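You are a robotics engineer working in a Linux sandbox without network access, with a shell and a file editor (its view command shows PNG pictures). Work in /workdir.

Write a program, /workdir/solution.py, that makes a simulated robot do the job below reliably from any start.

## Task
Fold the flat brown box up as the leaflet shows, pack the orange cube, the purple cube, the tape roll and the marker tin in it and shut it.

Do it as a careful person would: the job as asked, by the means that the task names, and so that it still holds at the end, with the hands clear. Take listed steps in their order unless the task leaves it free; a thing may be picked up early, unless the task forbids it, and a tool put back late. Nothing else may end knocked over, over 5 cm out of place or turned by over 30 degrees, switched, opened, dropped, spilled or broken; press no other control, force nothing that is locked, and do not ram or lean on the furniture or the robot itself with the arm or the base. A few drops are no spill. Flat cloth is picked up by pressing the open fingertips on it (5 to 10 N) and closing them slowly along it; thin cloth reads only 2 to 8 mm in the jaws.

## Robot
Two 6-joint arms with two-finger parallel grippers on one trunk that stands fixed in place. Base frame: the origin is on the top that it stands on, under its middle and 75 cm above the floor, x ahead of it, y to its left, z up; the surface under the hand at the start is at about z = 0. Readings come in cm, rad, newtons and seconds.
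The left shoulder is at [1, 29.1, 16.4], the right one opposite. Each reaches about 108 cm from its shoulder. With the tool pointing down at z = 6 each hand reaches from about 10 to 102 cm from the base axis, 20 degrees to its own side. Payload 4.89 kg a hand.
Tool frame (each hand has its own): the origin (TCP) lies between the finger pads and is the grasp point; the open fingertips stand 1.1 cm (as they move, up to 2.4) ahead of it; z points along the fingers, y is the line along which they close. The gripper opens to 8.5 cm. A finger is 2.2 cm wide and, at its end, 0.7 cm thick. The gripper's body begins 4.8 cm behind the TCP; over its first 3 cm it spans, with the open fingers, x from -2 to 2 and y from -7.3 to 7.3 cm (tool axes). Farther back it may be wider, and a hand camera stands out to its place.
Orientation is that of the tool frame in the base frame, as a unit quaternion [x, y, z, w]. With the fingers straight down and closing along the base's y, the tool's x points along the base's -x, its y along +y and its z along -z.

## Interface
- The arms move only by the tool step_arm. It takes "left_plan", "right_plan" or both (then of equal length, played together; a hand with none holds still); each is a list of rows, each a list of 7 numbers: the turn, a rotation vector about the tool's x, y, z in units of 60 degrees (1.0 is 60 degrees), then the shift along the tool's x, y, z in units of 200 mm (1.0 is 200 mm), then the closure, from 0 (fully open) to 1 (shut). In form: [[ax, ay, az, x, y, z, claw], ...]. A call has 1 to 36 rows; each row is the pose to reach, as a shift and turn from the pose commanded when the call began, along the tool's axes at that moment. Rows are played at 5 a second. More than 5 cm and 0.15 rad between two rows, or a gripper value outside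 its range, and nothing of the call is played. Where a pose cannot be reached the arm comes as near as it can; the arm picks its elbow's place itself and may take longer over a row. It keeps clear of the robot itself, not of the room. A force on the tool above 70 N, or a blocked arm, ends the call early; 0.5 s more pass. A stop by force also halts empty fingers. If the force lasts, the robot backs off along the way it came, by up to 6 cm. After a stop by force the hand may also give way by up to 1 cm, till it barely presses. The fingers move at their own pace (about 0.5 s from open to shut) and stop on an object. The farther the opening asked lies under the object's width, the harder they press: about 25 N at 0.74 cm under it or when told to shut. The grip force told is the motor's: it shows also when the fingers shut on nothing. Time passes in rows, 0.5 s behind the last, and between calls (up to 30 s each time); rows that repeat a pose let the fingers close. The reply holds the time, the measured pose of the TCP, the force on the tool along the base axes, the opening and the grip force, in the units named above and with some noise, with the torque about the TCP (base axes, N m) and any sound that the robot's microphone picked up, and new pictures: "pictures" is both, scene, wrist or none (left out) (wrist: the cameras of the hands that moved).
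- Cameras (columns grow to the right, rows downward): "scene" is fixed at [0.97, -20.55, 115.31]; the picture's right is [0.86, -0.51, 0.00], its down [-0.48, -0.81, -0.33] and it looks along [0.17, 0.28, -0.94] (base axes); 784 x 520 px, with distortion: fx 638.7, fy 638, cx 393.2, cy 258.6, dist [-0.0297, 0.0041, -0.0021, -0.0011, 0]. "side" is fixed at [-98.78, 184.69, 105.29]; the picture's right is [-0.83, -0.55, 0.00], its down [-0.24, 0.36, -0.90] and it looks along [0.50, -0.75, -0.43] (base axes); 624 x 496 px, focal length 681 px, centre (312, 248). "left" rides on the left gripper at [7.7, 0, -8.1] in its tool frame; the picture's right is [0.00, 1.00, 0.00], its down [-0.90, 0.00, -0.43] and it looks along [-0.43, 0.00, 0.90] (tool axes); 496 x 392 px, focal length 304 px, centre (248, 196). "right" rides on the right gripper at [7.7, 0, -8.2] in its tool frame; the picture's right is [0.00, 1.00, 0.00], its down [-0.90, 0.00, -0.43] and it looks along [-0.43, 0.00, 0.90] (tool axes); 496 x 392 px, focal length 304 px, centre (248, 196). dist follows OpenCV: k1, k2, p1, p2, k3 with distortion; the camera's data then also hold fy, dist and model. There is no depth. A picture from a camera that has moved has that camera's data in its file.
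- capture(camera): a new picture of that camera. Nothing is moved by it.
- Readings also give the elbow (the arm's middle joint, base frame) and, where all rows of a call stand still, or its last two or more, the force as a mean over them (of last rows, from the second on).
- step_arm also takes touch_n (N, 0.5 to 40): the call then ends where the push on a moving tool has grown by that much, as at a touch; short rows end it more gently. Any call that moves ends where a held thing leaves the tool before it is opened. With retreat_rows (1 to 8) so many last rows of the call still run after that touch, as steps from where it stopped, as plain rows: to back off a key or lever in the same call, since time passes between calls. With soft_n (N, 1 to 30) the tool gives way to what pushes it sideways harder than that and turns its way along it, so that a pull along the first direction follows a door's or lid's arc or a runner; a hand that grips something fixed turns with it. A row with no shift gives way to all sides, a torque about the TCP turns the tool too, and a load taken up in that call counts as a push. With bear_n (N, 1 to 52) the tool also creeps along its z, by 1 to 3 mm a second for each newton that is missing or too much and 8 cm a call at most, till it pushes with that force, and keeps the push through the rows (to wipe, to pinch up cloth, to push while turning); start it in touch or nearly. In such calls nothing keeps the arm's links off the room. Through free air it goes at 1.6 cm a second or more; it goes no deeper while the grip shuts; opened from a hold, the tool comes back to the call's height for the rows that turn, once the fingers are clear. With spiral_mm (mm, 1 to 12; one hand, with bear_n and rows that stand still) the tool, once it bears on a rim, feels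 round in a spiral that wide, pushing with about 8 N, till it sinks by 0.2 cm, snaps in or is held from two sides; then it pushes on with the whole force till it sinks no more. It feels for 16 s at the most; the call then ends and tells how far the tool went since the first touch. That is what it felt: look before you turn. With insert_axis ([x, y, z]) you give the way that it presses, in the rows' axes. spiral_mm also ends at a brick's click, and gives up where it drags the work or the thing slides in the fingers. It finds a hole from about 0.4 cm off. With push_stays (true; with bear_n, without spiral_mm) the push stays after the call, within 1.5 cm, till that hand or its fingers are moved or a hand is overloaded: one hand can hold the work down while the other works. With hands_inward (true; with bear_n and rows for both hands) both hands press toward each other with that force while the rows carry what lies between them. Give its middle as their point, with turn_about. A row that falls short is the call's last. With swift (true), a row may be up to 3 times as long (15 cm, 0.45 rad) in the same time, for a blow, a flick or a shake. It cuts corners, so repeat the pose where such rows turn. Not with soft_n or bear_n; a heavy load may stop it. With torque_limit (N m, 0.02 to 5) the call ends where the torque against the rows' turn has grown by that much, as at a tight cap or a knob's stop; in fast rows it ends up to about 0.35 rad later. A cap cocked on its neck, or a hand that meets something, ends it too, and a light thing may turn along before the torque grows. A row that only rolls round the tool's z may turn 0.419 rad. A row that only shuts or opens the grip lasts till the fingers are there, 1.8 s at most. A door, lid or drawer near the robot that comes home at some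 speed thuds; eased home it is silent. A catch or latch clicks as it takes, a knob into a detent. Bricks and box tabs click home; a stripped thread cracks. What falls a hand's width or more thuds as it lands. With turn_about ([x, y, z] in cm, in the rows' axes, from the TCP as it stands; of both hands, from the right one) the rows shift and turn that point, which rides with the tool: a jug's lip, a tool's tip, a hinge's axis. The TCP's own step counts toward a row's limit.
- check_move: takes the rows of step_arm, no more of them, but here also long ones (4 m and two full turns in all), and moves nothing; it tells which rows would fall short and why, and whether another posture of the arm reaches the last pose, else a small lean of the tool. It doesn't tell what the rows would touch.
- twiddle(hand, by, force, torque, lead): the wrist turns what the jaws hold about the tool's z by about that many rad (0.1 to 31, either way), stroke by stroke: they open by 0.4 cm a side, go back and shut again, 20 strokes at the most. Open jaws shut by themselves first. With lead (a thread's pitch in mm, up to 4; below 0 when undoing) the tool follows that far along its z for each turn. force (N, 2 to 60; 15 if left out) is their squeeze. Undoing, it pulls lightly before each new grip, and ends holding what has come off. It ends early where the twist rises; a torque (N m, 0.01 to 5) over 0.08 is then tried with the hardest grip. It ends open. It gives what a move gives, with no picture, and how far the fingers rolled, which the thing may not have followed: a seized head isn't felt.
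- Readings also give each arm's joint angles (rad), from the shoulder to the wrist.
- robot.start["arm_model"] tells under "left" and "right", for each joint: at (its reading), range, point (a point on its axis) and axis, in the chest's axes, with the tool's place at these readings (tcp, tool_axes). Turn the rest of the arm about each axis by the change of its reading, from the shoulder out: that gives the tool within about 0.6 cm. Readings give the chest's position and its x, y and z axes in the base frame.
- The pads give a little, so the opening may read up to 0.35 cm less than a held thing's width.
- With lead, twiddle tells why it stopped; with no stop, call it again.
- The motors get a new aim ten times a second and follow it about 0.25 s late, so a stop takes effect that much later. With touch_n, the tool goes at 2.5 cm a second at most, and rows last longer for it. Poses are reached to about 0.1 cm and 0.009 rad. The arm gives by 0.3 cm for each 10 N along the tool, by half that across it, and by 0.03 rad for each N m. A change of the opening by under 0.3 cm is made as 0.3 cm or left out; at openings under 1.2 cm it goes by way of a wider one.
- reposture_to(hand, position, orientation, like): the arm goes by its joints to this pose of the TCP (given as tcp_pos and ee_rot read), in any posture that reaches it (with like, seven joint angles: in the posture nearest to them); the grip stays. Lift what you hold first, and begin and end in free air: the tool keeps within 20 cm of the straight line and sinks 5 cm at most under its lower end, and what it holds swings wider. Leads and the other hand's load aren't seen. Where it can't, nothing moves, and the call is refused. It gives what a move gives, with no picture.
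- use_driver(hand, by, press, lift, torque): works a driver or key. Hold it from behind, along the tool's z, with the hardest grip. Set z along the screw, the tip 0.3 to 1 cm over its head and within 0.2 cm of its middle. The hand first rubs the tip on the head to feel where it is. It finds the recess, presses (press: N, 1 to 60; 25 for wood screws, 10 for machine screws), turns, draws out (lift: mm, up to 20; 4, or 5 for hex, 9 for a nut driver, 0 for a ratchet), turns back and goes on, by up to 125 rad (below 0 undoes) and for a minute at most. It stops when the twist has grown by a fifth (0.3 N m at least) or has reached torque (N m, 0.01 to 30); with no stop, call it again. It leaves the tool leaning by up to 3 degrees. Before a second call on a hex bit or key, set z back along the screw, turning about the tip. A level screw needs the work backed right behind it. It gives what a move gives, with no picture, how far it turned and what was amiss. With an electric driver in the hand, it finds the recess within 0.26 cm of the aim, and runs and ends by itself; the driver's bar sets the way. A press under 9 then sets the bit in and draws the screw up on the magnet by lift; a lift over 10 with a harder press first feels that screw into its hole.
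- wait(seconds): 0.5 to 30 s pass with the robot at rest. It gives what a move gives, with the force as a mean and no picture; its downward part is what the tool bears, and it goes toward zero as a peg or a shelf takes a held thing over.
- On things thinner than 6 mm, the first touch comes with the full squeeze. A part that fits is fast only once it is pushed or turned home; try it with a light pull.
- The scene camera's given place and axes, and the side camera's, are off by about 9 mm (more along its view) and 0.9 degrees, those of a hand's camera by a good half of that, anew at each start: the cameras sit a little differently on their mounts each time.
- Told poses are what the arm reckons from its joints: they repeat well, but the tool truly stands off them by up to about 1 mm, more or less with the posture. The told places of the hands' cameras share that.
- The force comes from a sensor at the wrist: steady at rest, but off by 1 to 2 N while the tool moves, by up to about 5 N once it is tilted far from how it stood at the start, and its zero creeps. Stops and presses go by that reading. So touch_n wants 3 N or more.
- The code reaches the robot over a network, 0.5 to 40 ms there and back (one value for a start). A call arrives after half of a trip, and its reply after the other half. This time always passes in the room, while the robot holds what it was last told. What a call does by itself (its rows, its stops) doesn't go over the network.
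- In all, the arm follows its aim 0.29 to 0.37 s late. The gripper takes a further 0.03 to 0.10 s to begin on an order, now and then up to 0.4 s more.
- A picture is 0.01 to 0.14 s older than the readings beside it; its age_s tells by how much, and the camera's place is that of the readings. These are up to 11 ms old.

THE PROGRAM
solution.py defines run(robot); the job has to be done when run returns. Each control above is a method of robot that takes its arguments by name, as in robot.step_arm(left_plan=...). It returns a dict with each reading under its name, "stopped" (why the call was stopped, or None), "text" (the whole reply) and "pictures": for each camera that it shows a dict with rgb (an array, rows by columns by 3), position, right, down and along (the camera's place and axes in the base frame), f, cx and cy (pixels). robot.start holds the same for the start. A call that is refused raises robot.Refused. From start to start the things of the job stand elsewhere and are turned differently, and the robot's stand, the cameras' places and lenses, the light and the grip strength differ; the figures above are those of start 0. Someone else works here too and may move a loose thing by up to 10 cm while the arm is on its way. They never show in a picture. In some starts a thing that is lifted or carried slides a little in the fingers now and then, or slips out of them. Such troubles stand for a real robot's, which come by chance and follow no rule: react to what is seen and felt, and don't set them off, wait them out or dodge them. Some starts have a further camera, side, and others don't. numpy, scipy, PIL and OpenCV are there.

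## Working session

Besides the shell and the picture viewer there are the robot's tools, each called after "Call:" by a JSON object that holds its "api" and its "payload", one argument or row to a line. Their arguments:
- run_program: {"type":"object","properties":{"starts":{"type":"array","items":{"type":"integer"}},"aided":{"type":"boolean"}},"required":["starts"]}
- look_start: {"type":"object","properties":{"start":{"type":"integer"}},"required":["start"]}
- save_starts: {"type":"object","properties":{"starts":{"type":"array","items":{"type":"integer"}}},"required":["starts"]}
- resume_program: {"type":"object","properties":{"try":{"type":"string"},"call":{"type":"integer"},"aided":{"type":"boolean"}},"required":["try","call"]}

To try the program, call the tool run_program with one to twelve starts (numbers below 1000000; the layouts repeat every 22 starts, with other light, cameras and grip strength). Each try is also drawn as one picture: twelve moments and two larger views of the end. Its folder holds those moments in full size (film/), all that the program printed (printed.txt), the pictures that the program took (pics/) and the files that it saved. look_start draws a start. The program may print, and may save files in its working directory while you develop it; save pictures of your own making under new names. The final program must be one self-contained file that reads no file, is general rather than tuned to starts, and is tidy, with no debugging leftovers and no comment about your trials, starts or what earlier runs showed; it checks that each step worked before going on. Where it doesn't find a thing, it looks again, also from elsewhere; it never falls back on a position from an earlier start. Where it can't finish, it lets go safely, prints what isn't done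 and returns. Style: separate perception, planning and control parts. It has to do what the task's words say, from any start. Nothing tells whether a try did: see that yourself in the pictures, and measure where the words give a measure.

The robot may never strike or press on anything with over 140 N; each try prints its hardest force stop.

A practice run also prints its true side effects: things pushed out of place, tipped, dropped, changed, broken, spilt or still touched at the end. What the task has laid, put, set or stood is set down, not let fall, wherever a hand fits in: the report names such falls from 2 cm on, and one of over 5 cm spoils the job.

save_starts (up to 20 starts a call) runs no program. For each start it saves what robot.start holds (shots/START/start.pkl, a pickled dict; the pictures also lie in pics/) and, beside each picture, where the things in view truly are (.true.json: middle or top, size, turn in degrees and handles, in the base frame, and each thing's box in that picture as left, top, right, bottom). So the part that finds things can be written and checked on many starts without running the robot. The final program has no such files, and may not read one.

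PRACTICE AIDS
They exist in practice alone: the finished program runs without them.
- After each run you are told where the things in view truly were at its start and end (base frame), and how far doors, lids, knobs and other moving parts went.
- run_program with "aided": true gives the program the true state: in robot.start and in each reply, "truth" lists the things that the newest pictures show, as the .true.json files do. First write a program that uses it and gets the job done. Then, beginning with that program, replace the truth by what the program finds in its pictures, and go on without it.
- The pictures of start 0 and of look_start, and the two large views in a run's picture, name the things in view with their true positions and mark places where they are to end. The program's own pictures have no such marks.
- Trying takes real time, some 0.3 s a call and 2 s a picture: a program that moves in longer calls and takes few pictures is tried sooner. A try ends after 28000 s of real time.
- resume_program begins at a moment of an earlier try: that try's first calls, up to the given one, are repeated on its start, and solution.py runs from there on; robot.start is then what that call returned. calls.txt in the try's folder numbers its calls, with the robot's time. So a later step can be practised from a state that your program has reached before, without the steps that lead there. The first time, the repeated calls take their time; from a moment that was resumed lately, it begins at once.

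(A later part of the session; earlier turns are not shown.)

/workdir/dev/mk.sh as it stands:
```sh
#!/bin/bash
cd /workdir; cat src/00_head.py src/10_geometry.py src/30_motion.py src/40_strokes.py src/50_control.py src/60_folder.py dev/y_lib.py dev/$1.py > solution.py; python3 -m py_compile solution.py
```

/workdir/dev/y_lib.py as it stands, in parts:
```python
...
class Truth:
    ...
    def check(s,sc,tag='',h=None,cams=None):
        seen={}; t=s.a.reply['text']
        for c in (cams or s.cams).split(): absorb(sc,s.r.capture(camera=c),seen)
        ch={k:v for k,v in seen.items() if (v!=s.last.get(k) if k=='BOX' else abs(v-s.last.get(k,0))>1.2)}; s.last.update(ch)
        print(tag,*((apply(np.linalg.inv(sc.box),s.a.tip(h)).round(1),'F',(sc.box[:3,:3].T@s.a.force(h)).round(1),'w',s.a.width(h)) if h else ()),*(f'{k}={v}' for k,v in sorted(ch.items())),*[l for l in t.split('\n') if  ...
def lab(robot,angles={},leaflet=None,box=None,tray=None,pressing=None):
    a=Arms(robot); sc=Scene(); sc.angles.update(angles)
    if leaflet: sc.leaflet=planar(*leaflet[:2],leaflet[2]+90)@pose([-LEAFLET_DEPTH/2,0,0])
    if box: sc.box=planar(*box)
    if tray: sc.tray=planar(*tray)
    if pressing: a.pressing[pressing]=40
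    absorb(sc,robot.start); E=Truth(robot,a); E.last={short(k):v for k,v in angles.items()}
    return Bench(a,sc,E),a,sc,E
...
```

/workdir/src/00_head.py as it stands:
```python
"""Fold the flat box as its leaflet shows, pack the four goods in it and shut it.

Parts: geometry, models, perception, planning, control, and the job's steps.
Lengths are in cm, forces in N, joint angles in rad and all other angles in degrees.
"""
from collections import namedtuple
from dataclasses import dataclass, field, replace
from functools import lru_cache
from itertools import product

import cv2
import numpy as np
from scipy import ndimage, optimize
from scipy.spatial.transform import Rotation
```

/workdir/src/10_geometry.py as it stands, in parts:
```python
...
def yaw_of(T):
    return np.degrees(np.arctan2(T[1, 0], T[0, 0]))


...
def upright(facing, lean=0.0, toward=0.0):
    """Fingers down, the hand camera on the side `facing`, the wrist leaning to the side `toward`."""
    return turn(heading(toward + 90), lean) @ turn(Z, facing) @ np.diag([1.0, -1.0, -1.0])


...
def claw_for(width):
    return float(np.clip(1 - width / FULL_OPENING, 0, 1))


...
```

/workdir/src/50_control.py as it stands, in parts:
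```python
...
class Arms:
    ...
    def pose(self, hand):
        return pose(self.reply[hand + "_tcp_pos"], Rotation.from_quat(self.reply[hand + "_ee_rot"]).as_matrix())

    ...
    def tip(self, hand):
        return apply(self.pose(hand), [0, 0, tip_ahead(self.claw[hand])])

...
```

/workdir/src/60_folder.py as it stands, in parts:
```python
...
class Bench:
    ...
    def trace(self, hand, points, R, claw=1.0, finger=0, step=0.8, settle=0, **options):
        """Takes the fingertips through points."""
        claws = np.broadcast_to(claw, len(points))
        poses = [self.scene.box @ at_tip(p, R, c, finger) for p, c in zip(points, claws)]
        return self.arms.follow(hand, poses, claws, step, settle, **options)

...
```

```bash
cd /workdir && cat src/30_motion.py src/40_strokes.py
```

```text
# ======================================================================================
# Planning: free space
# ======================================================================================
@dataclass
class Scene:
    """What is known of the things on the table."""
    box: np.ndarray = None
    angles: dict = field(default_factory=dict)
    leaflet: np.ndarray = None
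    tray: np.ndarray = None

    def furniture_distance(self, points):
        """Distance to the leaflet and to the tray with its goods."""
        distance = np.full(points.shape[:-1], 99.0)
        if self.leaflet is not None:
            distance = leaflet_distance(points, self.leaflet)
        if self.tray is not None:
            for half in ([*TRAY_SIZE / 2, TRAY_RIM], [*TRAY_SIZE / 2 - 2.0, 4.0]):
                distance = np.minimum(distance, block_distance(points, (self.tray, np.array(half))))
        return distance

    def box_distance(self, points, skip=()):
        """Distance to the raised panels of the box."""
        distance = np.full(points.shape[:-1], 99.0)
        if self.box is not None:
            for name, (T, half) in raised_blocks(self.angles).items():
                if name not in skip:
                    distance = np.minimum(distance, block_distance(points, (self.box @ T, half)))
        return distance

    def box_room(self, places, shapes):
        """The room around the box at each place, in all these shapes. Flat card slides under the robot."""
        points = np.unique(np.concatenate([box_points(angles) for angles in shapes]).round(1), axis=0)
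        raised = apply_all(places, points[points[:, 2] > 2 * CARD])
        return np.minimum.reduce([self.furniture_distance(apply_all(places, points)).min(-1),
                                  rod_distance(raised, POST + BASES).min(-1, initial=99.0),
                                  places[..., 0, 3] - 6.0])


def own_clearance(hand, q, balls):
    """How far an arm is from its joints' ends (1 cm for 0.015 rad), from itself and from the post."""
    far, fore = GRIPPER | (PARTS == "wrist"), PARTS == "fore"
    room = np.minimum.reduce([
        np.minimum(q - JOINT_LOW, JOINT_HIGH - q).min(-1) / 0.015,
        ball_gaps(balls[..., far, :], RADII[far], balls[..., HEAVY, :], GUARD[HEAVY] + 0.8),
        ball_gaps(balls[..., GRIPPER, :], RADII[GRIPPER], balls[..., fore, :], RADII[fore] + 0.5),
        (rod_distance(balls[..., 6:, :], POST) - RADII[6:]).min(-1) - 0.5])
    return np.nan_to_num(room, nan=-99.0)


def clearance(scene, hand, q, claw, neighbour=None, touching=None):
    """The least room around an arm at joint angles q. `neighbour` holds the other arm's balls.
    With `touching` (the panels being worked on) the fingers may meet the table and the box."""
    balls = balls_of(hand, q, claw)
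    moving, radii, parts = balls[..., 3:, :], RADII[3:], PARTS[3:]
    solid = np.minimum(scene.box_distance(moving, touching or ()), moving[..., 2] - CARD) - radii
    if touching is not None:
        solid = solid[..., ~np.isin(parts, ("pad", "link"))]
    room = np.minimum.reduce([own_clearance(hand, q, balls), solid.min(-1),
                              (scene.furniture_distance(moving) - radii).min(-1)])
    if neighbour is not None:
        room = np.minimum(room, ball_gaps(balls, GUARD, neighbour, GUARD))
    return np.nan_to_num(room, nan=-99.0)


def joint_line(a, b, step=0.04):
    return np.linspace(a, b, int(np.abs(b - a).max() / step) + 2)


def find_route(room_at, start, goal, tries=400):
    """Joint-space corners of a free way from start to goal (two trees that grow toward each other).
    The way keeps 2.5 cm of room, less only near ends that have less. Returns None if there is none."""
    rng = np.random.default_rng(0)
    ends = np.array([start, goal])
    end_room = np.minimum(room_at(ends) - 0.25, 2.5)

    def free_part(a, b):
        line = joint_line(a, b)
        from_ends = np.linalg.norm(line[:, None] - ends, axis=-1)
        needed = np.minimum((end_room + 2.5 * from_ends).min(1), 2.5)
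        blocked = np.flatnonzero(room_at(line) < needed)
        return (line, True) if len(blocked) == 0 else (line[:blocked[0]], False)

    if free_part(start, goal)[1]:
        return [start, goal]
    trees = [[[start]], [[goal]]]
    for k in range(tries):
        target = blend_joints(start, goal, rng.uniform()) + rng.normal(0, 0.25 + 0.5 * k / tries, 6) * [1, 1, 1, 1, 0.6, 2]
        joined = []
        for tree in trees:
            branch = min(tree, key=lambda way: np.linalg.norm(way[-1] - target))
            line, whole = free_part(branch[-1], target)
            if len(line) > 2:
                tree.append(branch + [line[-1] if whole else line[-2]])
                target = tree[-1][-1]
            joined.append(tree[-1] if len(line) > 2 and (whole or not joined) else None)
        if all(way is not None for way in joined):
            way = joined[0] + joined[1][-2::-1]
            way = way if way[0] is start else way[::-1]
            for _ in range(30):
                dense = np.concatenate([joint_line(a, b, 0.15)[:-1] for a, b in zip(way, way[1:])] + [[goal]])
                i, j = np.sort(rng.integers(len(dense), size=2))
                if j > i + 1 and free_part(dense[i], dense[j])[1]:
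                    way = [*dense[:i + 1], *dense[j:]]
            return way
        trees.reverse()
    return None


def blend_joints(a, b, share):
    return a + share * (b - a)


# ======================================================================================
# Planning: strokes, in the box's frame
# ======================================================================================
@dataclass
class Way:
    """One way to do a stroke: the hand's orientation, its key poses, and where the other hand may pin."""
    turn: np.ndarray
    offset: float
    poses: np.ndarray
    pins: tuple
    cost: float


@dataclass
class Stroke:
    """One hand's work on the box. `shapes` are the crease angles that the box goes through."""
    kind: str
    panel: str
    ways: list
    claw: float
    touching: tuple
    shapes: list


def orientations(facings, leans, towards):
    """Orientations with their costs."""
    tilts = [(0, 0)] + list(product(leans, towards))
    return [(upright(facing, lean, toward), lean / 20) for lean, toward in tilts for facing in facings]


PIN_TURNS = orientations(range(0, 360, 45), (12, 24), range(0, 360, 45))
SIGN = {"right": 1.0, "left": -1.0}
Flap = namedtuple("Flap", "crease outward length offsets pin_back")
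FLAPS = {"inner": Flap(-15.2 * Y, -Y, 5.15, (0,), (18.5, 22.0)),
         "flap": Flap(33.5 * Y, Y, 4.1, (0, -4, 4), (13.0, 16.0))}
for side, s in SIGN.items():
    FLAPS[side + " side"] = Flap(9.4 * s * X, s * X, 5.0, (0, -5, 5), (16.0,))
    FLAPS[side + " wing"] = Flap(9.0 * s * X + 25.5 * Y, s * X, 4.2, (0, -3.5, 3.5), (15.5,))
FINGER = 0.63  # from the tool's axis to the outer face of the shut fingers


def flap_point(flap, offset, out, z):
    """The place `out` beyond a flap's crease and `offset` along it."""
    return flap.crease + np.cross(Z, flap.outward) * offset + flap.outward * out + Z * z


def pressing_point(flap, offset, deg):
    """Where the shut fingertips hold a flap folded by this angle."""
    reach, (cos, sin, _) = flap.length - 1.0, heading(deg)
    return flap_point(flap, offset, reach * cos + CARD / 2 * sin + FINGER, reach * sin + CARD / 2 * (1 - cos))


def flap_stroke(name, angles, peak):
    """Lifts a flat flap by its edge and folds it over."""
    flap = FLAPS[name]
    along = np.degrees(np.arctan2(*flap.outward[1::-1])) + np.array([90, -90])
    ways = []
    for offset, (R, cost) in product(flap.offsets, orientations(along, (10,), along)):
        tips = [flap_point(flap, offset, flap.length + 1.4, z) for z in (8, 0)]
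        tips += [pressing_point(flap, offset, deg) for deg in (90, peak)]
        pins = tuple(tuple(flap_point(flap, offset, -back, CARD)) for back in flap.pin_back)
        ways.append(Way(R, offset, np.array([at_tip(p, R) for p in tips]), pins, 2 * cost + abs(offset) / 20))
    return Stroke("flap", name, ways, 1.0, (name,), [{**angles, name: deg} for deg in (0, 60, 100, peak)])


def ear_signs(name):
    return SIGN[name.split()[0]], 1.0 if "back" in name else -1.0


def ear_path(name, angles, R, peak, count):
    """The fingertips' way round an ear's crease, from outside the side wall until the ear is at `peak`."""
    (sx, sy), radius = ear_signs(name), 4.6
    crease_x = 9.4 + 3.0 * heading(angles[PANELS[name].parent])[0]
    normal = heading(peak) * [sx, sy, 0]
    half = 1.1 * abs(normal @ R[:, 0]) + FINGER * abs(normal @ R[:, 1]) + CARD / 2
    sweep = np.radians(np.linspace(-35, peak - np.degrees(np.arcsin(half / radius)), count))
    return np.column_stack([sx * (crease_x - radius * np.sin(sweep)), sy * (9.55 + radius * np.cos(sweep)),
                            np.full(count, 2.0)])


def ear_stroke(name, angles, peak):
    sx, sy = ear_signs(name)
    pins = tuple((x, y, CARD) for x, y in [(-5 * sx, 0), (0, -5 * sy), (5 * sx, -5 * sy), (-5 * sx, -5 * sy)])
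    ways = []
    for R, cost in orientations(range(0, 360, 45), (8,), (90 * sy, 90 - 90 * sx)):
        tips = ear_path(name, angles, R, peak, 4)
        ways.append(Way(R, 0, np.array([at_tip(p, R) for p in [tips[0] + 7 * Z, *tips]]), pins, 3 * cost))
    return Stroke("ear", name, ways, 1.0, (name, PANELS[name].parent), [{**angles, name: deg} for deg in (0, 45, 90)])


def front_stroke(angles):
    """Lifts the inner wall, pulls the front wall up by it and rolls it over the ears."""
    lift = flap_stroke("inner", angles, 110)
    for way in lift.ways:
        way.poses = np.concatenate([way.poses, [at_tip((0, y, z), way.turn) for y, z in ((-10, 13), (-6, 6), (-9, 1.5))]])
    shapes = lift.shapes + [{**angles, "front": deg} for deg in (45, 90)]
    return Stroke("front", "front", lift.ways, 0.4, ("front", "rim", "inner"), shapes)


def lid_point(back, lid, reach):
    """Where the shut fingertips touch the lid's outside, `reach` from its crease."""
    return apply(panel_frame("lid", {"back": back, "lid": lid}), [0, 15.0 + reach, 0]) + FINGER * Y


def back_stroke(angles):
    """Lifts the lid by its end and stands the back wall up."""
    ways = []
    for R, cost in orientations((0, 180), (10,), (0, 180)):
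        tips = [(0, 35.1, 8), (0, 35.1, 0), lid_point(45, 0, 18.5), lid_point(90, 10, 15)]
        ways.append(Way(R, 0, np.array([at_tip(p, R) for p in tips]), ((0, -3, CARD), (0, -6, CARD)), 2 * cost))
    return Stroke("back", "back", ways, 1.0, ("lid", "flap"), [{**angles, "back": deg} for deg in (0, 30, 60, 90)])


def shut_stroke(angles):
    ways = []
    for R, cost in orientations(range(0, 360, 45), (15,), (0, 90, 180)):
        tips = [lid_point(55, 0, 19) + 5 * Y, lid_point(90, 10, 15), lid_point(90, 50, 14), lid_point(90, 90, 14)]
        ways.append(Way(R, 0, np.array([at_tip(p, R) for p in tips]), ((0, -9.6, 5.3),), cost))
    shapes = [angles] + [{**angles, "back": 90, "lid": deg} for deg in (0, 45, 90)]
    return Stroke("shut", "lid", ways, 1.0, tuple(PANELS), shapes)


# ======================================================================================
# Planning: which hand does what, and where the box has to lie for it
# ======================================================================================
Plan = namedtuple("Plan", "room hand way pin")
AMPLE = 3.0  # more room than this is no gain


def arm_room(scene, hand, poses, claw):
    """The room around an arm, the box aside, through each row of poses; also its joint angles and balls."""
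    q = joints_for(hand, poses)
    balls = balls_of(hand, q, claw)
    room = np.minimum(own_clearance(hand, q, balls), (scene.furniture_distance(balls[..., 3:, :]) - RADII[3:]).min(-1))
    jumps = np.abs(np.diff(q, axis=-2)).max((-1, -2), initial=0.0) > 2.5
    return np.where(jumps, -99.0, np.nan_to_num(room, nan=-99.0).min(-1)), q, balls


def box_clearance(scene, shapes, balls, touching):
    """The room between an arm and the box in these shapes; the fingers may meet the panels named."""
    fingers = np.isin(PARTS, ("pad", "link"))
    room = []
    for angles in shapes:
        shaped = replace(scene, angles=angles)
        room += [(shaped.box_distance(balls[..., ~GRIPPER, :]) - RADII[~GRIPPER]).min(-1),
                 (shaped.box_distance(balls[..., PARTS == "hand", :], touching) - RADII[PARTS == "hand"]).min(-1) + 1]
        if not touching:
            room.append((shaped.box_distance(balls[..., fingers, :]) - RADII[fingers]).min(-1) + 1.5)
    return np.nan_to_num(np.min(room, axis=0), nan=-99.0)


def way_rooms(scene, stroke, hand):
    room, _, balls = arm_room(scene, hand, scene.box @ np.array([way.poses for way in stroke.ways]), stroke.claw)
    heavy = np.min([replace(scene, angles=angles).box_distance(balls[..., HEAVY, :]) for angles in stroke.shapes], axis=0)
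    return np.minimum(room, np.nan_to_num((heavy - RADII[HEAVY]).min((-1, -2)), nan=-99.0)), balls


def pin_options(scene, stroke, hand, pins):
    """The poses in which a hand can pin the box down: poses, their room, their costs and the arm's balls."""
    poses = np.array([[at_tip(np.add(p, dz * Z), R) for dz in (0, 7)] for p in pins for R, _ in PIN_TURNS])
    room, _, balls = arm_room(scene, hand, scene.box @ poses, 1.0)
    costs = np.array([cost for _, cost in PIN_TURNS] * len(pins))
    good = np.flatnonzero(room > 0)
    shapes = stroke.shapes[:2] if stroke.kind == "shut" else stroke.shapes
    room = np.minimum(room[good], box_clearance(scene, shapes, balls[good, 0], ("front", "rim", "inner") * (stroke.kind == "shut")))
    return poses[good, 0], room, costs[good], balls[good, 0]


def plan_stroke(scene, stroke):
    """The best choice of hand, way and pin for a stroke, with the box where it lies."""
    best, best_score = Plan(-99.0, None, None, None), -99.0
    for hand in HANDS:
        rooms, balls = way_rooms(scene, stroke, hand)
        scores = np.minimum(rooms, AMPLE) - [way.cost for way in stroke.ways]
        pinning = {}
        for i in np.argsort(-scores)[:12]:
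            way = stroke.ways[i]
            if rooms[i] <= 0 or scores[i] <= best_score:
                continue
            if way.pins not in pinning:
                pinning[way.pins] = pin_options(scene, stroke, other(hand), way.pins)
            poses, pin_rooms, costs, pin_balls = pinning[way.pins]
            if len(poses):
                apart = np.min([ball_gaps(pin_balls, GUARD, key, GUARD) for key in balls[i]], axis=0)
                room = np.minimum(np.minimum(apart, pin_rooms), rooms[i])
                score = np.minimum(room, AMPLE) - way.cost - 0.5 * costs + 0.01 * (np.minimum(apart, 8) - 8)
                if score.max() > best_score:
                    j = np.argmax(score)
                    best, best_score = Plan(room[j], hand, way, poses[j]), score[j]
    return best


def place_grid(scene):
    yaw = yaw_of(scene.box)
    return np.array([planar(x, y, yaw + spin) for x in np.arange(8.0, 38, 1.5) for y in np.arange(-24.0, 32, 2.5)
                     for spin in range(-50, 51, 10) if abs(wrap(yaw + spin)) < 50])
```

```bash
cd /workdir && cat src/50_control.py src/60_folder.py
```

```text
# ======================================================================================
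# Control
# ======================================================================================
class Arms:
    """Moves the hands by poses in the base frame and keeps track of what they were told."""
    MAX_ROWS = 36

    def __init__(self, robot):
        self.robot, self.reply = robot, robot.start
        self.aim = {hand: self.pose(hand) for hand in HANDS}
        self.claw = {hand: round(claw_for(self.width(hand)), 1) for hand in HANDS}
        self.pressing = {hand: 0.0 for hand in HANDS}

    def pose(self, hand):
        return pose(self.reply[hand + "_tcp_pos"], Rotation.from_quat(self.reply[hand + "_ee_rot"]).as_matrix())

    def joints(self, hand):
        return np.delete(self.reply[hand + "_joint angles"], 2)

    def force(self, hand):
        return np.array(self.reply[hand + "_contact_force"])

    def width(self, hand):
        return self.reply[hand + "_grip_width"]

    def tip(self, hand):
        return apply(self.pose(hand), [0, 0, tip_ahead(self.claw[hand])])

    def balls(self, hand):
        return balls_of(hand, self.joints(hand), self.claw[hand])

    def heard(self, word):
        return word in self.reply["text"]

    def play(self, hand, rows, **options):
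        """Plays rows of (pose, claw). Returns whether a touch that was asked for ended them."""
        while rows:
            turned = [gap(self.aim[hand], T)[1] > 2.8 for T, _ in rows[:self.MAX_ROWS]] + [True]
            part, rows, back = rows[:turned.index(True)], rows[turned.index(True):], np.linalg.inv(self.aim[hand])
            plan = [[*Rotation.from_matrix((back @ T)[:3, :3]).as_rotvec() / (np.pi / 3), *(back @ T)[:3, 3] / 20, claw]
                    for T, claw in part]
            self.reply = self.robot.step_arm(**{hand + "_plan": np.array(plan).tolist()}, **options)
            self.aim[hand], self.claw[hand] = part[-1]
            self.pressing[hand] = options.get("bear_n", 0.0)
            stopped = self.reply["stopped"]
            if stopped or "out of reach" in self.reply["text"]:
                self.aim[hand] = self.pose(hand)
                if stopped and "as much as was asked" in stopped:
                    return True
                raise Failed(f"the {hand} hand's move ended early ({stopped or 'out of reach'})")
        return False

    def follow(self, hand, poses, claw=None, step=4.0, settle=0, **options):
        """Goes through poses in straight lines, at most `step` cm a row, and stands for `settle` rows."""
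        claws = np.broadcast_to(self.claw[hand] if claw is None else claw, len(poses))
        rows, last, last_claw = [], self.aim[hand], self.claw[hand]
        for T, new_claw in zip(poses, claws):
            distance, angle = gap(last, T)
            count = int(max(distance / step, angle / min(0.13, 0.06 * step + 0.02))) + 1
            rows += [(blend(last, T, k / count), float(last_claw + (new_claw - last_claw) * k / count))
                     for k in range(1, count + 1)]
            last, last_claw = rows[-1]
        return self.play(hand, rows + rows[-1:] * settle, **options)

    def shift(self, hand, by, **options):
        return self.follow(hand, [shifted(self.aim[hand], by)], **options)

    def feel(self, hand, by, force=4.0, step=0.25):
        """Moves slowly until the hand touches something; returns whether it did."""
        return self.shift(hand, by, step=step, touch_n=force)

    def grip(self, hand, claw):
        self.play(hand, [(self.aim[hand], claw)] * 3)

    def wait(self, seconds):
        self.reply = self.robot.wait(seconds=seconds)

    def press(self, hand, force):
        """Bears on what is under the fingertips and keeps doing so while the other hand works."""
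        self.play(hand, [(self.aim[hand], self.claw[hand])] * 10, bear_n=force, push_stays=True)
        self.aim[hand] = self.pose(hand)

    def withdraw(self, hand, by):
        """Moves off from a contact, then takes the measured pose as the aim."""
        sunk = 0.035 * self.pressing[hand] * self.aim[hand][:3, 2]
        self.aim[hand] = shifted(self.aim[hand], sunk)
        self.shift(hand, np.asarray(by) - sunk, step=2.0)
        self.aim[hand] = self.pose(hand)

    def travel(self, scene, hand, goal, claw):
        """Takes a hand through free space to a pose, or to joint angles. Returns False if no way is free."""
        start, neighbour = self.joints(hand), self.balls(other(hand))
        end = goal if goal.ndim == 1 else joints_for(hand, goal)
        claws = {self.claw[hand], claw}
        room_at = lambda q: np.min([clearance(scene, hand, q, c, neighbour) for c in claws], axis=0)
        way = find_route(room_at, start, end) if room_at(end) > 0 else None
        if way is None:
            return False
        dense = tcp_for(hand, np.concatenate([joint_line(a, b, 0.008) for a, b in zip(way, way[1:])]))
        self.aim[hand] = last = self.pose(hand)
        rows = []
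        for k, T in enumerate(dense):
            distance, angle = gap(last, T)
            if distance > 3.0 or angle > 0.11 or k == len(dense) - 1:
                rows.append((T, claw))
                last = T
        self.play(hand, rows + rows[-1:])
        self.aim[hand] = self.pose(hand)
        return True


# ======================================================================================
# Control: the work on the box
# ======================================================================================
PARKING = np.array([[pan, lift, elbow, lift + elbow, np.pi / 2, 0.0] for pan in np.arange(-1.8, 1.1, 0.2)
                    for lift, elbow in ((-0.3, 1.75), (-0.5, 1.7), (0.1, 1.3))])


class Bench:
    """The two hands at the box. Points and orientations are given in the box's frame."""

    def __init__(self, arms, scene, eyes):
        self.arms, self.scene, self.eyes = arms, scene, eyes

    def tip(self, hand):
        return apply(np.linalg.inv(self.scene.box), self.arms.tip(hand))

    def direction(self, v):
        return self.scene.box[:3, :3] @ v

    def trace(self, hand, points, R, claw=1.0, finger=0, step=0.8, settle=0, **options):
        """Takes the fingertips through points."""
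        claws = np.broadcast_to(claw, len(points))
        poses = [self.scene.box @ at_tip(p, R, c, finger) for p, c in zip(points, claws)]
        return self.arms.follow(hand, poses, claws, step, settle, **options)

    def step_aside(self, hand, busy):
        """Parks a hand clear of `busy`, the balls of the other arm's coming poses."""
        self.release(hand)
        claw, busy = self.arms.claw[hand], np.reshape(busy, (-1, len(RADII), 3))
        room = np.min([clearance(self.scene, hand, PARKING, claw, balls) for balls in [*busy, self.arms.balls(other(hand))]], 0)
        effort = np.abs(PARKING - self.arms.joints(hand))[:, :3].sum(1)
        for i in np.argsort(effort - 2 * np.minimum(room, 4))[:6]:
            if room[i] > 0 and self.arms.travel(self.scene, hand, PARKING[i], claw):
                return
        raise Failed(f"the {hand} arm has no free way to step aside")

    def bring(self, hand, goal, claw, later=()):
        """Takes a hand to a pose in the base frame. The other arm makes room for it, and for `later` poses."""
        self.release(hand)
        busy = balls_of(hand, joints_for(hand, np.array([goal, *later])), claw)
        crowded = ball_gaps(busy, GUARD, self.arms.balls(other(hand)), GUARD).min() < 1.0
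        if not crowded and self.arms.travel(self.scene, hand, goal, claw):
            return
        self.step_aside(other(hand), busy)
        if not self.arms.travel(self.scene, hand, goal, claw):
            self.step_aside(other(hand), balls_of(hand, joint_line(self.arms.joints(hand), joints_for(hand, goal), 0.3), claw))
            if not self.arms.travel(self.scene, hand, goal, claw):
                raise Failed(f"the {hand} hand has no free way to its work")

    def release(self, hand):
        if self.arms.pressing[hand]:
            self.arms.withdraw(hand, 7 * Z)

    def pin(self, hand, target):
        """Presses the box down with the shut fingers."""
        target = self.scene.box @ target
        self.bring(hand, shifted(target, 7 * Z), 1.0, [target])
        self.arms.follow(hand, [shifted(target, 0.7 * Z)], step=2.0)
        if not self.arms.feel(hand, -1.5 * Z):
            raise Failed("there is nothing to press on")
        self.arms.press(hand, 40.0)

    def take_up(self, stroke):
        """Pins the box with one hand and brings the other to the start of the stroke."""
        plan = plan_stroke(self.scene, stroke)
        if plan.room <= 0:
            raise Failed(f"there is no room to work on the {stroke.panel}")
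        print('plan', stroke.panel, plan.hand, round(plan.room, 1), 'off', plan.way.offset, 'cost', round(plan.way.cost, 2), 'pin', plan.pin[:3, 3].round(1))
        self.release(plan.hand)
        self.pin(other(plan.hand), plan.pin)
        if not self.arms.travel(self.scene, plan.hand, self.scene.box @ plan.way.poses[0], 1.0):
            raise Failed(f"the {plan.hand} hand has no free way to the {stroke.panel}")
        self.eyes.check(self.scene, 'before')
        return plan.hand, plan.way

    def find_edge(self, hand, R, edge, outward):
        """Feels for the table beside a flat edge, then for the edge. Returns where the fingertips are then."""
        self.trace(hand, [edge + 1.4 * outward + 0.8 * Z], R, step=2.0)
        if not self.arms.feel(hand, -1.5 * Z) or not self.arms.feel(hand, self.direction(-1.7 * outward), 5.0, 0.15):
            raise Failed("the card's edge is not where it was seen")
        return self.tip(hand)

    def lift_flap(self, hand, way, name):
        """Bears on a flap's edge, so that friction takes it along, and swings it up past upright."""
        flap = FLAPS[name]
        edge = self.find_edge(hand, way.turn, flap_point(flap, way.offset, flap.length, 0), flap.outward)
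        middle, radius = edge - flap.length * flap.outward - 0.05 * Z, flap.length - 0.5
        arc = [middle + radius * (flap.outward * cos + Z * sin) for cos, sin, _ in map(heading, range(0, 101, 5))]
        self.trace(hand, arc[:1] * 2 + arc, way.turn)

    def fold_flap(self, hand, way, name, peak, hold):
        """Folds a raised flap on to `peak` and holds it there, since card sets while it is held."""
        flap = FLAPS[name]
        point = lambda deg: pressing_point(flap, way.offset, deg)
        self.trace(hand, [point(deg) for deg in np.linspace(100, peak, 7)], way.turn)
        self.arms.wait(hold)
        self.eyes.check(self.scene, 'peak', hand)
        clear = flap_point(flap, way.offset, 4.0 if name == "inner" else 3.0, flap.length - 1.0)
        self.trace(hand, [point(deg) for deg in (peak - 20, 100)] + [clear, clear + 5 * Z], way.turn, step=1.5)

    def fold_ear(self, hand, way, name, peak, hold):
        path = ear_path(name, self.scene.angles, way.turn, peak, 16)
        self.trace(hand, path[:1], way.turn, step=2.0)
        self.trace(hand, path[1:], way.turn)
        self.arms.wait(hold)
        self.eyes.check(self.scene, 'peak', hand)
        self.trace(hand, [*path[-2:7:-1], path[8] + 7 * Z], way.turn, step=1.5)

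    def pull_up_front(self, hand, R):
        """Takes the raised inner wall between the fingers and pulls the front wall up by it."""
        self.trace(hand, [(0, -16.2, 9), (0, -16.2, 2.3)], R, 0.25, step=2.0)
        self.trace(hand, [(0, -15.55, 2.3)], R, 1.0, step=0.15, settle=2)
        arc = [(0, -9.9 - 5.65 * cos, 2.3 + 5.65 * sin) for cos, sin, _ in map(heading, np.linspace(0, 91, 14))]
        self.trace(hand, arc, R)
        self.arms.wait(2.0)
        self.eyes.check(self.scene, 'front up', hand)
        self.trace(hand, [(0, -11.0, 7.8), (0, -12.5, 8), (0, -12.5, 13)], R, [1.0, 0.1, 0.1], step=1.0)

    def slide(self, hand, grip, places):
        """Takes a standing wall between the fingers and slides the box through places."""
        start = self.scene.box @ grip
        self.bring(hand, shifted(start, 6 * Z), 0.45, [place @ grip for place in places])
        self.arms.follow(hand, [start], step=2.0)
        self.arms.grip(hand, 1.0)
        self.arms.follow(hand, [place @ grip for place in places], step=1.5, settle=1)
        self.scene.box = places[-1]
        self.arms.grip(hand, 0.55)
        self.arms.withdraw(hand, 6 * Z)
```

Call:
{"api": "resume_program", "payload": {
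  "try": "013_start11",
  "call": 22,
  "aided": true
}}

```text
start 11: the program ran to its end; ended at 275 s after 140 calls; force stops 0; side effects: parcel is still touched; picture: runs/026_start11/film.png
truly, at the start (base frame, cm): flat brown box middle [9.6, -22.1, 0.2], turned 10.0 degrees; orange cube middle [13.2, -61.8, 2.1], turned -40.0 degrees; flat brown box inside top [9.6, -22.0, 0.3], turned 10.0 degrees; purple cube middle [19.5, -68.7, 2.1], turned -52.0 degrees; tape roll middle [5.4, -68.9, 1.4], turned -47.0 degrees; marker tin middle [11.8, -75.8, 1.9], turned -47.0 degrees; flat box leaflet middle [49.2, -23.0, 13.3], turned -90.0 degrees; small white box middle [48.1, 10.1, 3.4], turned -90.0 degrees; mailer box lid middle [74.0, -39.7, 7.5], turned to -0.0 degrees (shut 0.0, open 125.0); violet test lamp middle [43.6, -83.6, 4.2], turned 142.0 degrees; flat brown box right back ear middle [19.1, -7.8, 0.2], turned to 0.0 degrees (shut 90.0, open 0.0); large mailer box middle [77.2, -39.8, 4.1], turned -91.0 degrees; flat brown box right side middle [21.3, -20.0, 0.2], turned to 0.0 degrees (shut 90.0, open 0.0); test lamp switch middle [41.7, -86.1, 3.0], turned to 7.0 degrees (shut -7.0, open 7.0); flat brown box right lid wing middle [15.9, 4.1, 0.2], turned to 0.0 degrees (shut 90.0, open 0.0); flat brown box right front ear middle [23.5, -32.3, 0.2], turned to -0.0 degrees (shut 90.0, open 0.0)
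truly, at the end (base frame, cm): flat brown box middle [27.9, 0.0, 0.1], turned 11.0 degrees; orange cube middle [13.2, -61.8, 2.1], turned -40.0 degrees; flat brown box inside top [27.9, 0.2, 0.3], turned 11.0 degrees; purple cube middle [19.5, -68.7, 2.1], turned -52.0 degrees; tape roll middle [5.4, -68.9, 1.4], turned -47.0 degrees; marker tin middle [11.8, -75.8, 1.9], turned -47.0 degrees; flat brown box back wall middle [25.6, 12.2, 0.2], turned to 0.5 degrees (shut 90.0, open 0.0); flat brown box right back ear middle [33.0, 11.1, 3.1], turned to 82.7 degrees (shut 90.0, open 0.0); flat brown box left back ear middle [19.1, 8.3, 3.1], turned to 84.9 degrees (shut 90.0, open 0.0); flat brown box inner wall middle [30.6, -14.2, 6.7], turned to 23.3 degrees (shut 90.0, open 0.0); flat brown box wall top middle [30.4, -13.3, 4.1], turned to 2.7 degrees (shut 90.0, open 0.0); flat brown box right side middle [37.5, 1.8, 2.6], turned to 80.0 degrees (shut 90.0, open 0.0); flat brown box front wall middle [30.1, -11.4, 2.0], turned to 47.3 degrees (shut 90.0, open 0.0); flat brown box left side middle [18.2, -1.9, 2.6], turned to 79.5 degrees (shut 90.0, open 0.0); flat brown box right front ear middle [36.6, -8.5, 3.1], turned to 82.6 degrees (shut 90.0, open 0.0); flat brown box left front ear middle [22.9, -11.0, 3.1], turned to 85.0 degrees (shut 90.0, open 0.0)
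truly, parts that move: mailer box lid turns from 0 (shut) to 125 (open) degrees: -0 at the start, -0 to -0 on the way, -0 at the end; flat brown box right back ear turns from 90 (shut) to 0 (open) degrees: 0 at the start, -24 to 146.9 on the way, 82.7 at the end; flat brown box right side turns from 90 (shut) to 0 (open) degrees: 0 at the start, 0 to 144.9 on the way, 80 at the end; test lamp switch turns from -7 (shut) to 7 (open) degrees: 7 at the start, 7 to 7 on the way, 7 at the end; flat brown box right lid wing turns from 90 (shut) to 0 (open) degrees: 0 at the start, 0 to 0 on the way, 0 at the end; flat brown box right front ear turns from 90 (shut) to 0 (open) degrees: -0 at the start, -24.1 to 146.7 on the way, 82.6 at the end; flat brown box back wall turns from 90 (shut) to 0 (open) degrees: -0 at the start, -0 to 1.3 on the way, 0.5 at the end; flat brown box left side turns from 90 (shut) to 0 (open) degrees: 0 at the start, 0 to 144.6 on the way, 79.5 at the end
plan right side left 2.9 off 5 cost 0.25 pin [-6.9  4.7  2.6]
before BOX=(22.2, -5.5, 0.2, 17.0, 0)
peak [6.5 4.9 2.6] F [ 3.3  1.3 10.5] w 0.0 BOX=(22.3, -5.4, 0.1, 17.0, 0) RBE=-24.0 RFE=-24.1 Rside=144.9
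free BOX=(22.3, -5.4, 0.2, 17.0, 0) RBE=-9.2 RFE=-9.2 Rside=84.6
plan left side right 2.4 off 0 cost 0.0 pin [6.6 1.  2.5]
before BOX=(22.5, -5.9, 0.2, 17.0, 0)
peak [-6.6  0.1  2.5] F [-0.7 -0.6 11.5] w 0.0 BOX=(22.6, -6.0, 0.1, 17.0, 0) LBE=-23.4 LFE=-23.4 Lside=144.6
free LBE=-8.9 LFE=-9.0 Lside=84.5
plan right front ear right 1.7 off 0 cost 0.0 pin [-5.   5.   2.7]
before BOX=(22.5, -6.0, 0.1, 17.0, 0)
peak [ 6.  -6.6  2. ] F [-0.2 -0.7  0.3] w 0.0 BOX=(22.6, -6.1, 0.1, 17.0, 0) RFE=146.5 Rside=82.0
free RFE=82.6
slid BOX=(27.6, 0.2, 0.2, 11.0, 0) Rside=84.9
plan left front ear right 4.6 off 0 cost 0.0 pin [5.  5.  2.7]
before BOX=(27.7, 0.1, 0.1, 11.0, 0)
peak [-6.3 -6.4  1.9] F [ 0.8 -0.4  0.1] w 0.0 LFE=150.6 Lside=80.3
free LFE=85.0
plan right back ear left 3.8 off 0 cost 0.0 pin [ 0.  -5.   2.7]
before BOX=(27.7, 0.1, 0.2, 11.0, 0)
peak [6.  6.6 2. ] F [0.  0.6 0.9] w 0.0 BOX=(27.8, 0.2, 0.2, 11.0, 0) RBE=146.6 Rside=81.4
free RBE=82.8 Rside=80.1
plan left back ear left 4.0 off 0 cost 0.0 pin [ 0.  -5.   2.7]
before
peak [-6.3  6.7  2. ] F [1.3 0.7 1.2] w 0.0 LBE=150.3
free LBE=84.9
plan front right 2.8 off 0 cost 0.0 pin [0.3 7.1 2.6]
before BOX=(27.9, 0.1, 0.1, 11.0, 0)
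peak [  0.  -14.3   4. ] F [-0.5 -2.   2.4] w 0.0 inner=108.0 rim=10.8
free BOX=(27.9, 0.0, 0.1, 11.0, 0) inner=56.4 rim=2.5
front up [-0.  -9.8  7.9] F [ 0.6 -3.2 -4.7] w 0.28 BOX=(27.9, 0.0, 0.3, 11.0, 1) LFE=89.6 RFE=89.6 back=1.3 front=89.9 inner=-0.0 rim=0.0
free BOX=(27.9, 0.0, 0.1, 11.0, 0) LFE=85.0 RFE=82.6 front=47.3 inner=23.3 rim=2.7
```

View /workdir/runs/026_start11/film.png

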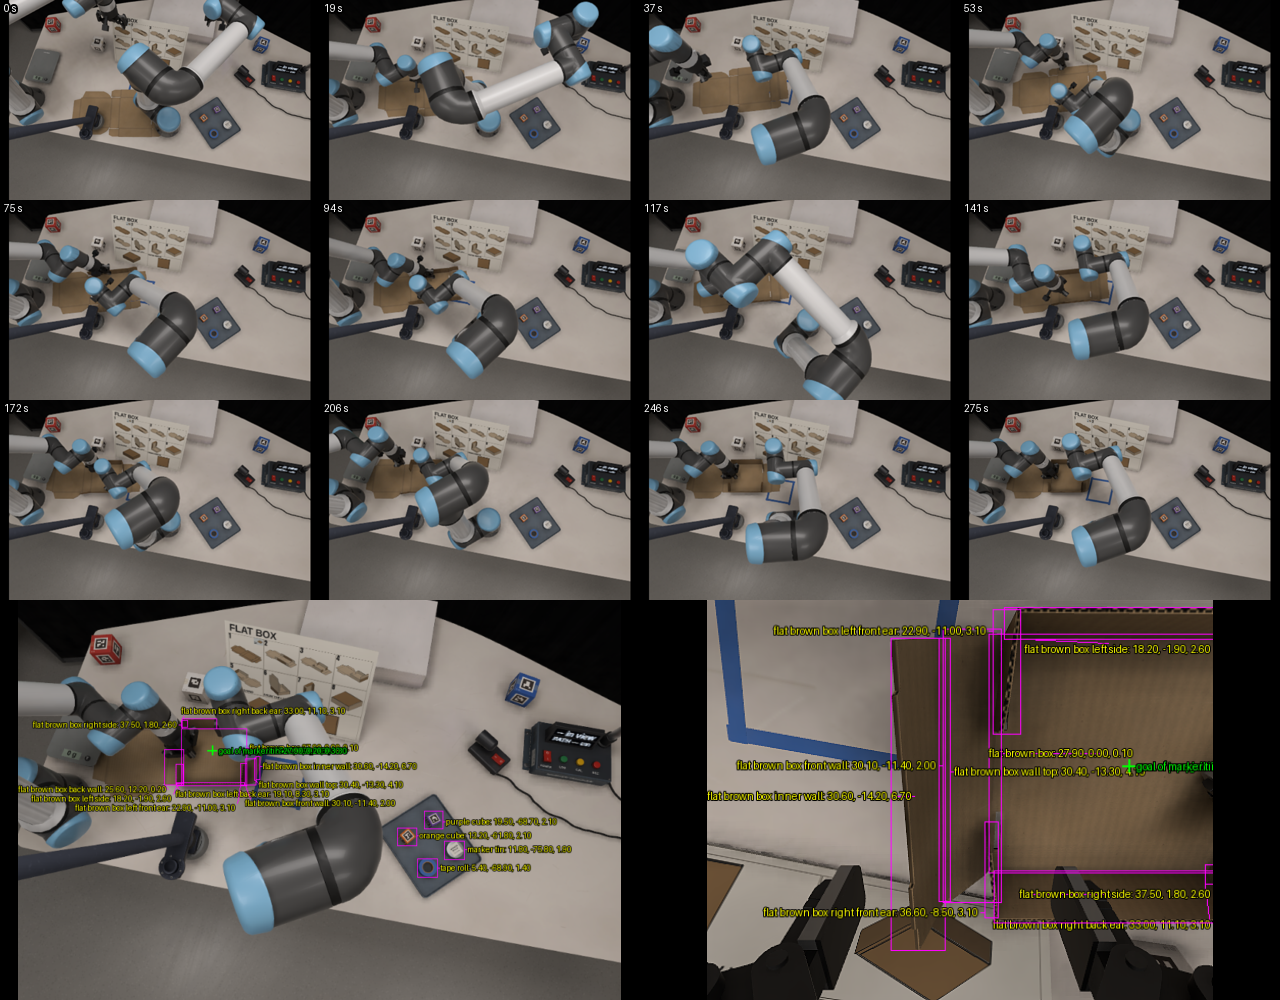

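```bash
cd /workdir && cat runs/026_start11/calls.txt | cut -c1-200 | sed -n 55,80p; ls runs/026_start11/pics | tail -12
```

```text
55 95.7 s step_arm
56 102.2 s wait
57 102.2 s capture
58 102.3 s capture
59 104.7 s step_arm
60 104.7 s capture
61 104.8 s capture
62 107.0 s step_arm
63 110.0 s step_arm
64 115.3 s step_arm
65 116.7 s step_arm
66 118.2 s step_arm
67 120.9 s step_arm
68 124.8 s step_arm
69 124.8 s capture
70 124.8 s capture
71 126.2 s step_arm
72 132.9 s step_arm
73 135.9 s wait
74 135.9 s capture
75 135.9 s capture
76 139.0 s step_arm
77 139.0 s capture
78 139.0 s capture
79 140.6 s step_arm
80 142.9 s step_arm
184_left.json
184_left.png
185_right.json
185_right.png
190_left.json
190_left.png
191_right.json
191_right.png
194_left.json
194_left.png
195_right.json
195_right.png
```

```bash
cd /workdir && ls runs/026_start11/film/ && python3 dev/m.py view/a.png 2 1.0 runs/026_start11/film/$(ls runs/026_start11/film | sed -n 8p) runs/026_start11/film/$(ls runs/026_start11/film | sed -n 9p); cat dev/m.py; cat dev/ortho.py
```

```text
00_0s.png
01_19s.png
02_37s.png
03_53s.png
04_75s.png
05_94s.png
06_117s.png
07_141s.png
08_172s.png
09_206s.png
10_246s.png
11_275s.png
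import sys,cv2,numpy as np
# usage: m.py out cols scale files...
out,cols,sc=sys.argv[1],int(sys.argv[2]),float(sys.argv[3]); fs=sys.argv[4:]
ims=[cv2.imread(f) for f in fs]
h,w=int(ims[0].shape[0]*sc),int(ims[0].shape[1]*sc)
M=np.zeros(((len(ims)+cols-1)//cols*h,cols*w,3),np.uint8)
for i,(f,im) in enumerate(zip(fs,ims)):
    im=cv2.resize(im,(w,h),interpolation=cv2.INTER_CUBIC if sc>1 else cv2.INTER_AREA)
    im=np.clip(im.astype(float)*min(2.0,235/np.percentile(im,99)),0,255).astype(np.uint8)
    cv2.putText(im,f.split('/')[-1][:-4],(4,14),0,0.5,(0,255,255),1)
    M[i//cols*h:(i//cols+1)*h,i%cols*w:(i%cols+1)*w]=im
cv2.imwrite('/workdir/view/'+out+'.png',M)
import json,cv2,numpy as np,sys
def loadpic(f):
    d=json.load(open(f[:-4]+'.json')); d['rgb']=cv2.imread(f)[...,::-1].copy()
    for k in('position','right','down','along'): d[k]=np.array(d[k])
    return d
def project(c,P):
    Q=(P-c['position'])@np.column_stack([c['right'],c['down'],c['along']])
    z=np.maximum(Q[...,2],1e-3); x,y=Q[...,0]/z,Q[...,1]/z
    if 'dist' in c:
        k1,k2,p1,p2,k3=c['dist']; r=x*x+y*y; g=1+k1*r+k2*r*r+k3*r**3
        x,y=x*g+2*p1*x*y+p2*(r+2*x*x),y*g+p1*(r+2*y*y)+2*p2*x*y
    return np.stack([c['f']*x+c['cx'],c.get('fy',c['f'])*y+c['cy']],-1)
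def ortho(c,o,yaw,xr,yr,s=20,z=0.3):
    a=np.radians(yaw); X,Y=np.meshgrid(np.arange(xr[0],xr[1],1/s),np.arange(yr[1],yr[0],-1/s))
    P=np.stack([o[0]+X*np.cos(a)-Y*np.sin(a),o[1]+X*np.sin(a)+Y*np.cos(a),X*0+z],-1)
    uv=project(c,P).astype(np.float32)-0.5
    return cv2.remap(c['rgb'],uv[...,0],uv[...,1],cv2.INTER_CUBIC)
def grid(im,xr,yr,s):
    im=im.copy(); ov=im.copy()
    for x in range(int(np.ceil(xr[0])),int(xr[1])+1):
        u=int(round((x-xr[0])*s)); cv2.line(ov,(u,0),(u,im.shape[0]),(0,255,255) if x%5==0 else (0,0,255),1)
        if x%5==0: cv2.putText(im,str(x),(u+2,12),0,.45,(255,0,0),1)
    for y in range(int(np.ceil(yr[0])),int(yr[1])+1):
        v=int(round((yr[1]-y)*s)); cv2.line(ov,(0,v),(im.shape[1],v),(0,255,255) if y%5==0 else (0,0,255),1)
        if y%5==0: cv2.putText(im,str(y),(2,v-2),0,.45,(255,0,0),1)
    return cv2.addWeighted(im,.8,ov,.2,0)
```

View /workdir/view/a.png

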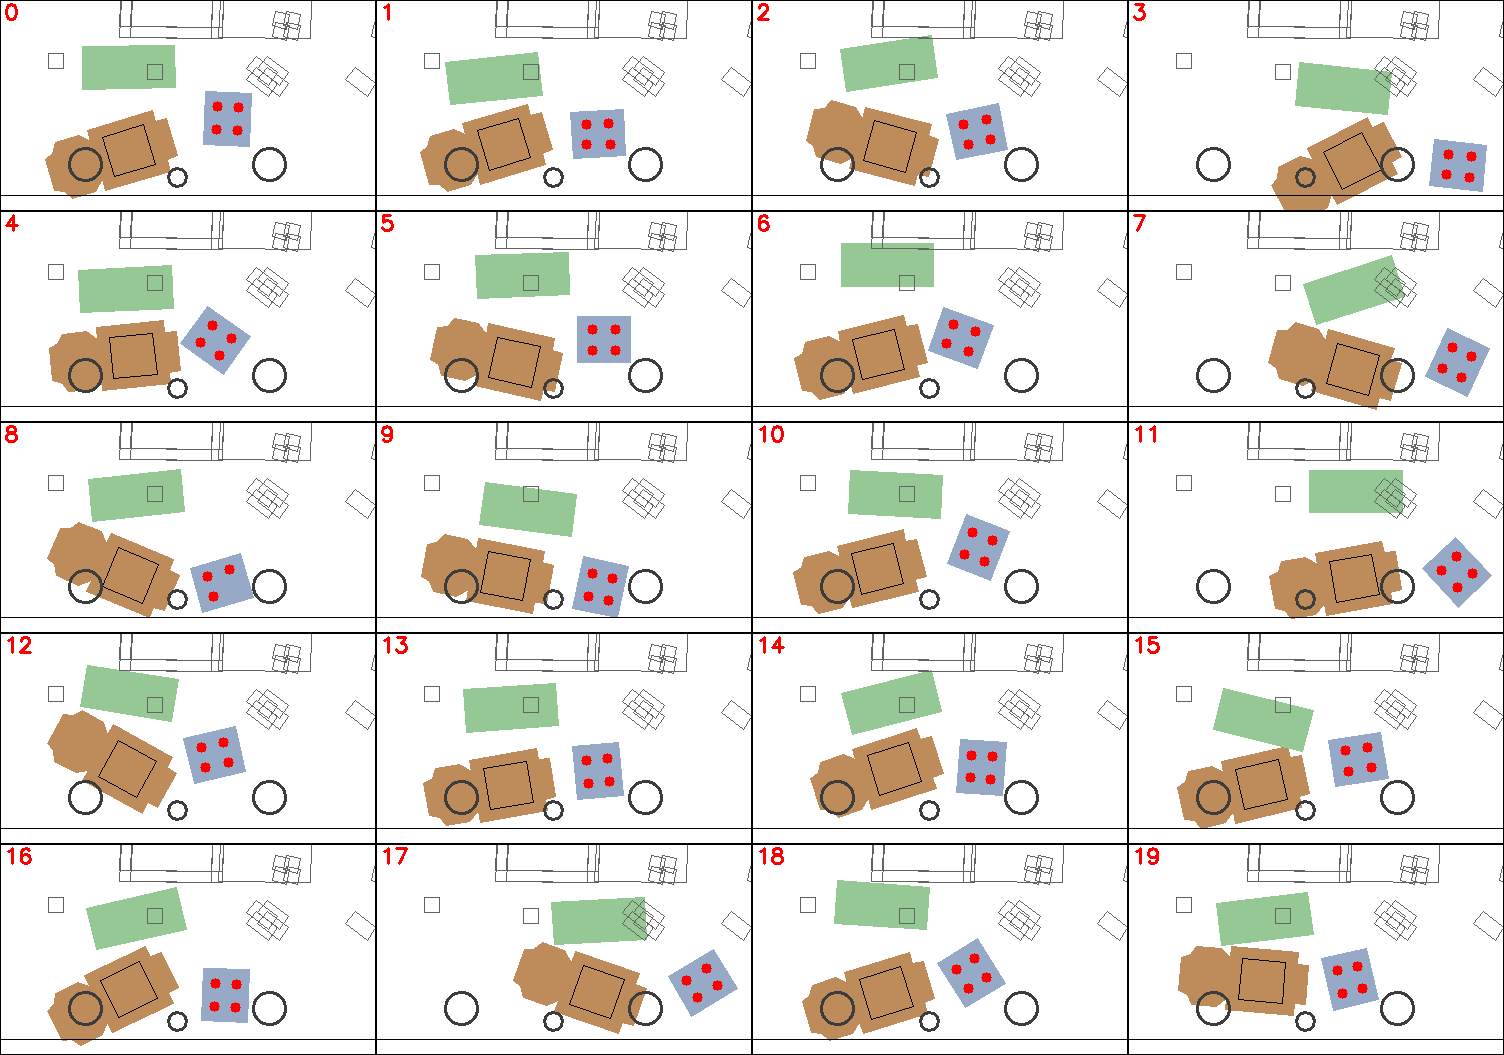

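```bash
cd /workdir && python3 dev/m.py b 2 1.0 runs/026_start11/film/07_141s.png runs/026_start11/film/08_172s.png; cat runs/026_start11/calls.txt | cut -c1-200 | sed -n 79,95p
```

```text
79 140.6 s step_arm
80 142.9 s step_arm
81 144.3 s step_arm
82 145.9 s step_arm
83 148.1 s step_arm
84 149.5 s step_arm
85 150.9 s step_arm
86 151.0 s capture
87 151.0 s capture
88 155.8 s step_arm
89 157.2 s step_arm
90 159.0 s step_arm
91 161.6 s step_arm
92 163.6 s step_arm
93 163.7 s capture
94 163.7 s capture
95 165.1 s step_arm
```

View /workdir/view/b.png

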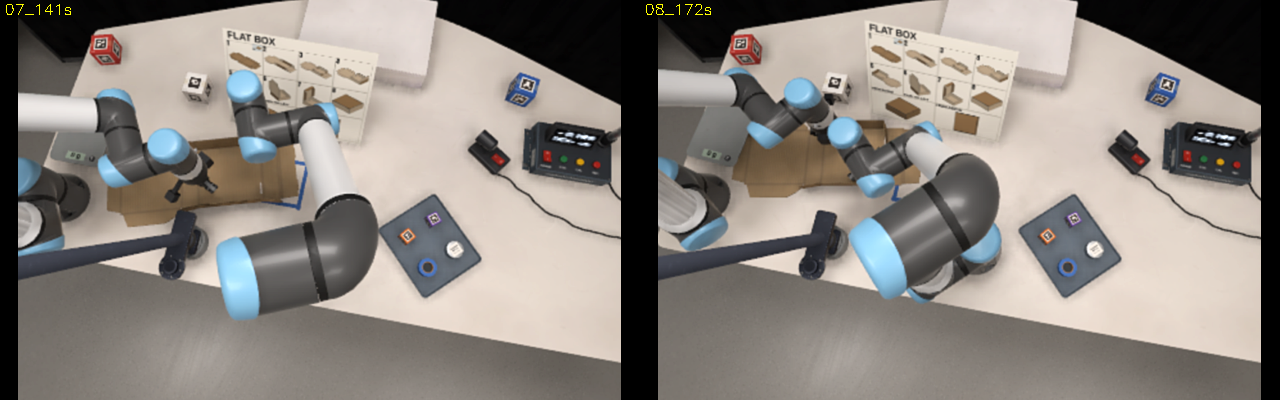

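```bash
cd /workdir && cat > dev/x5.py <<'EOF'
def run(robot):
    ang={'right side':80,'left side':79.5,'right front ear':82.6,'left front ear':85,'right back ear':83,'left back ear':85,'front':47,'inner':23}
    B,a,sc,E=lab(robot,ang,(49.2,-23,-90),(27.9,0,11),pressing='left'); h='right'
    R=sc.box[:3,:3].T@a.pose(h)[:3,:3]; R=upright(round(yaw_of(R)/90)*90); lead=int(np.sign(R[1,1])); print(R,lead)
    B.trace(h,[(0,-18,12),(0,-17,7.5)],R,1.0,step=2); E.check(sc,'behind',h)
    B.trace(h,[(0,-12,8)],R); E.check(sc,'p1',h)
    B.trace(h,[(0,-10.7,8.4)],R); E.check(sc,'p2',h)
    for al in (25,50,70,88):
        B.trace(h,[(0,-10.2+3.4*np.sin(np.radians(t))-0.5*np.cos(np.radians(t)),5.6+3.0*np.cos(np.radians(t))+.3*np.sin(np.radians(t))) for t in (al-10,al)],R); E.check(sc,f'arc{al}',h)
    p=B.tip(h)+[0,0.35,0]; p=np.array([0,-6.5,5.95])
    B.trace(h,[p]*8,R,np.linspace(1,claw_for(4.2),8),lead); E.check(sc,'opened',h)
    c=claw_for(4.2)
    for z in (5,4,3,1.5):
        B.trace(h,[(0,-6.0,z)],R,c,lead,step=.4); E.check(sc,f'down{z}',h)
    for w in (3,2,1.2,0):
        y=-10.2+max(w,0.95)/2
        B.trace(h,[(0,y,1.5)],R,claw_for(w),0,step=.2,settle=2); E.check(sc,f'pinch{w}',h)
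    print(a.reply['text'])
EOF
dev/mk.sh x5
```

```text
(no output)
```

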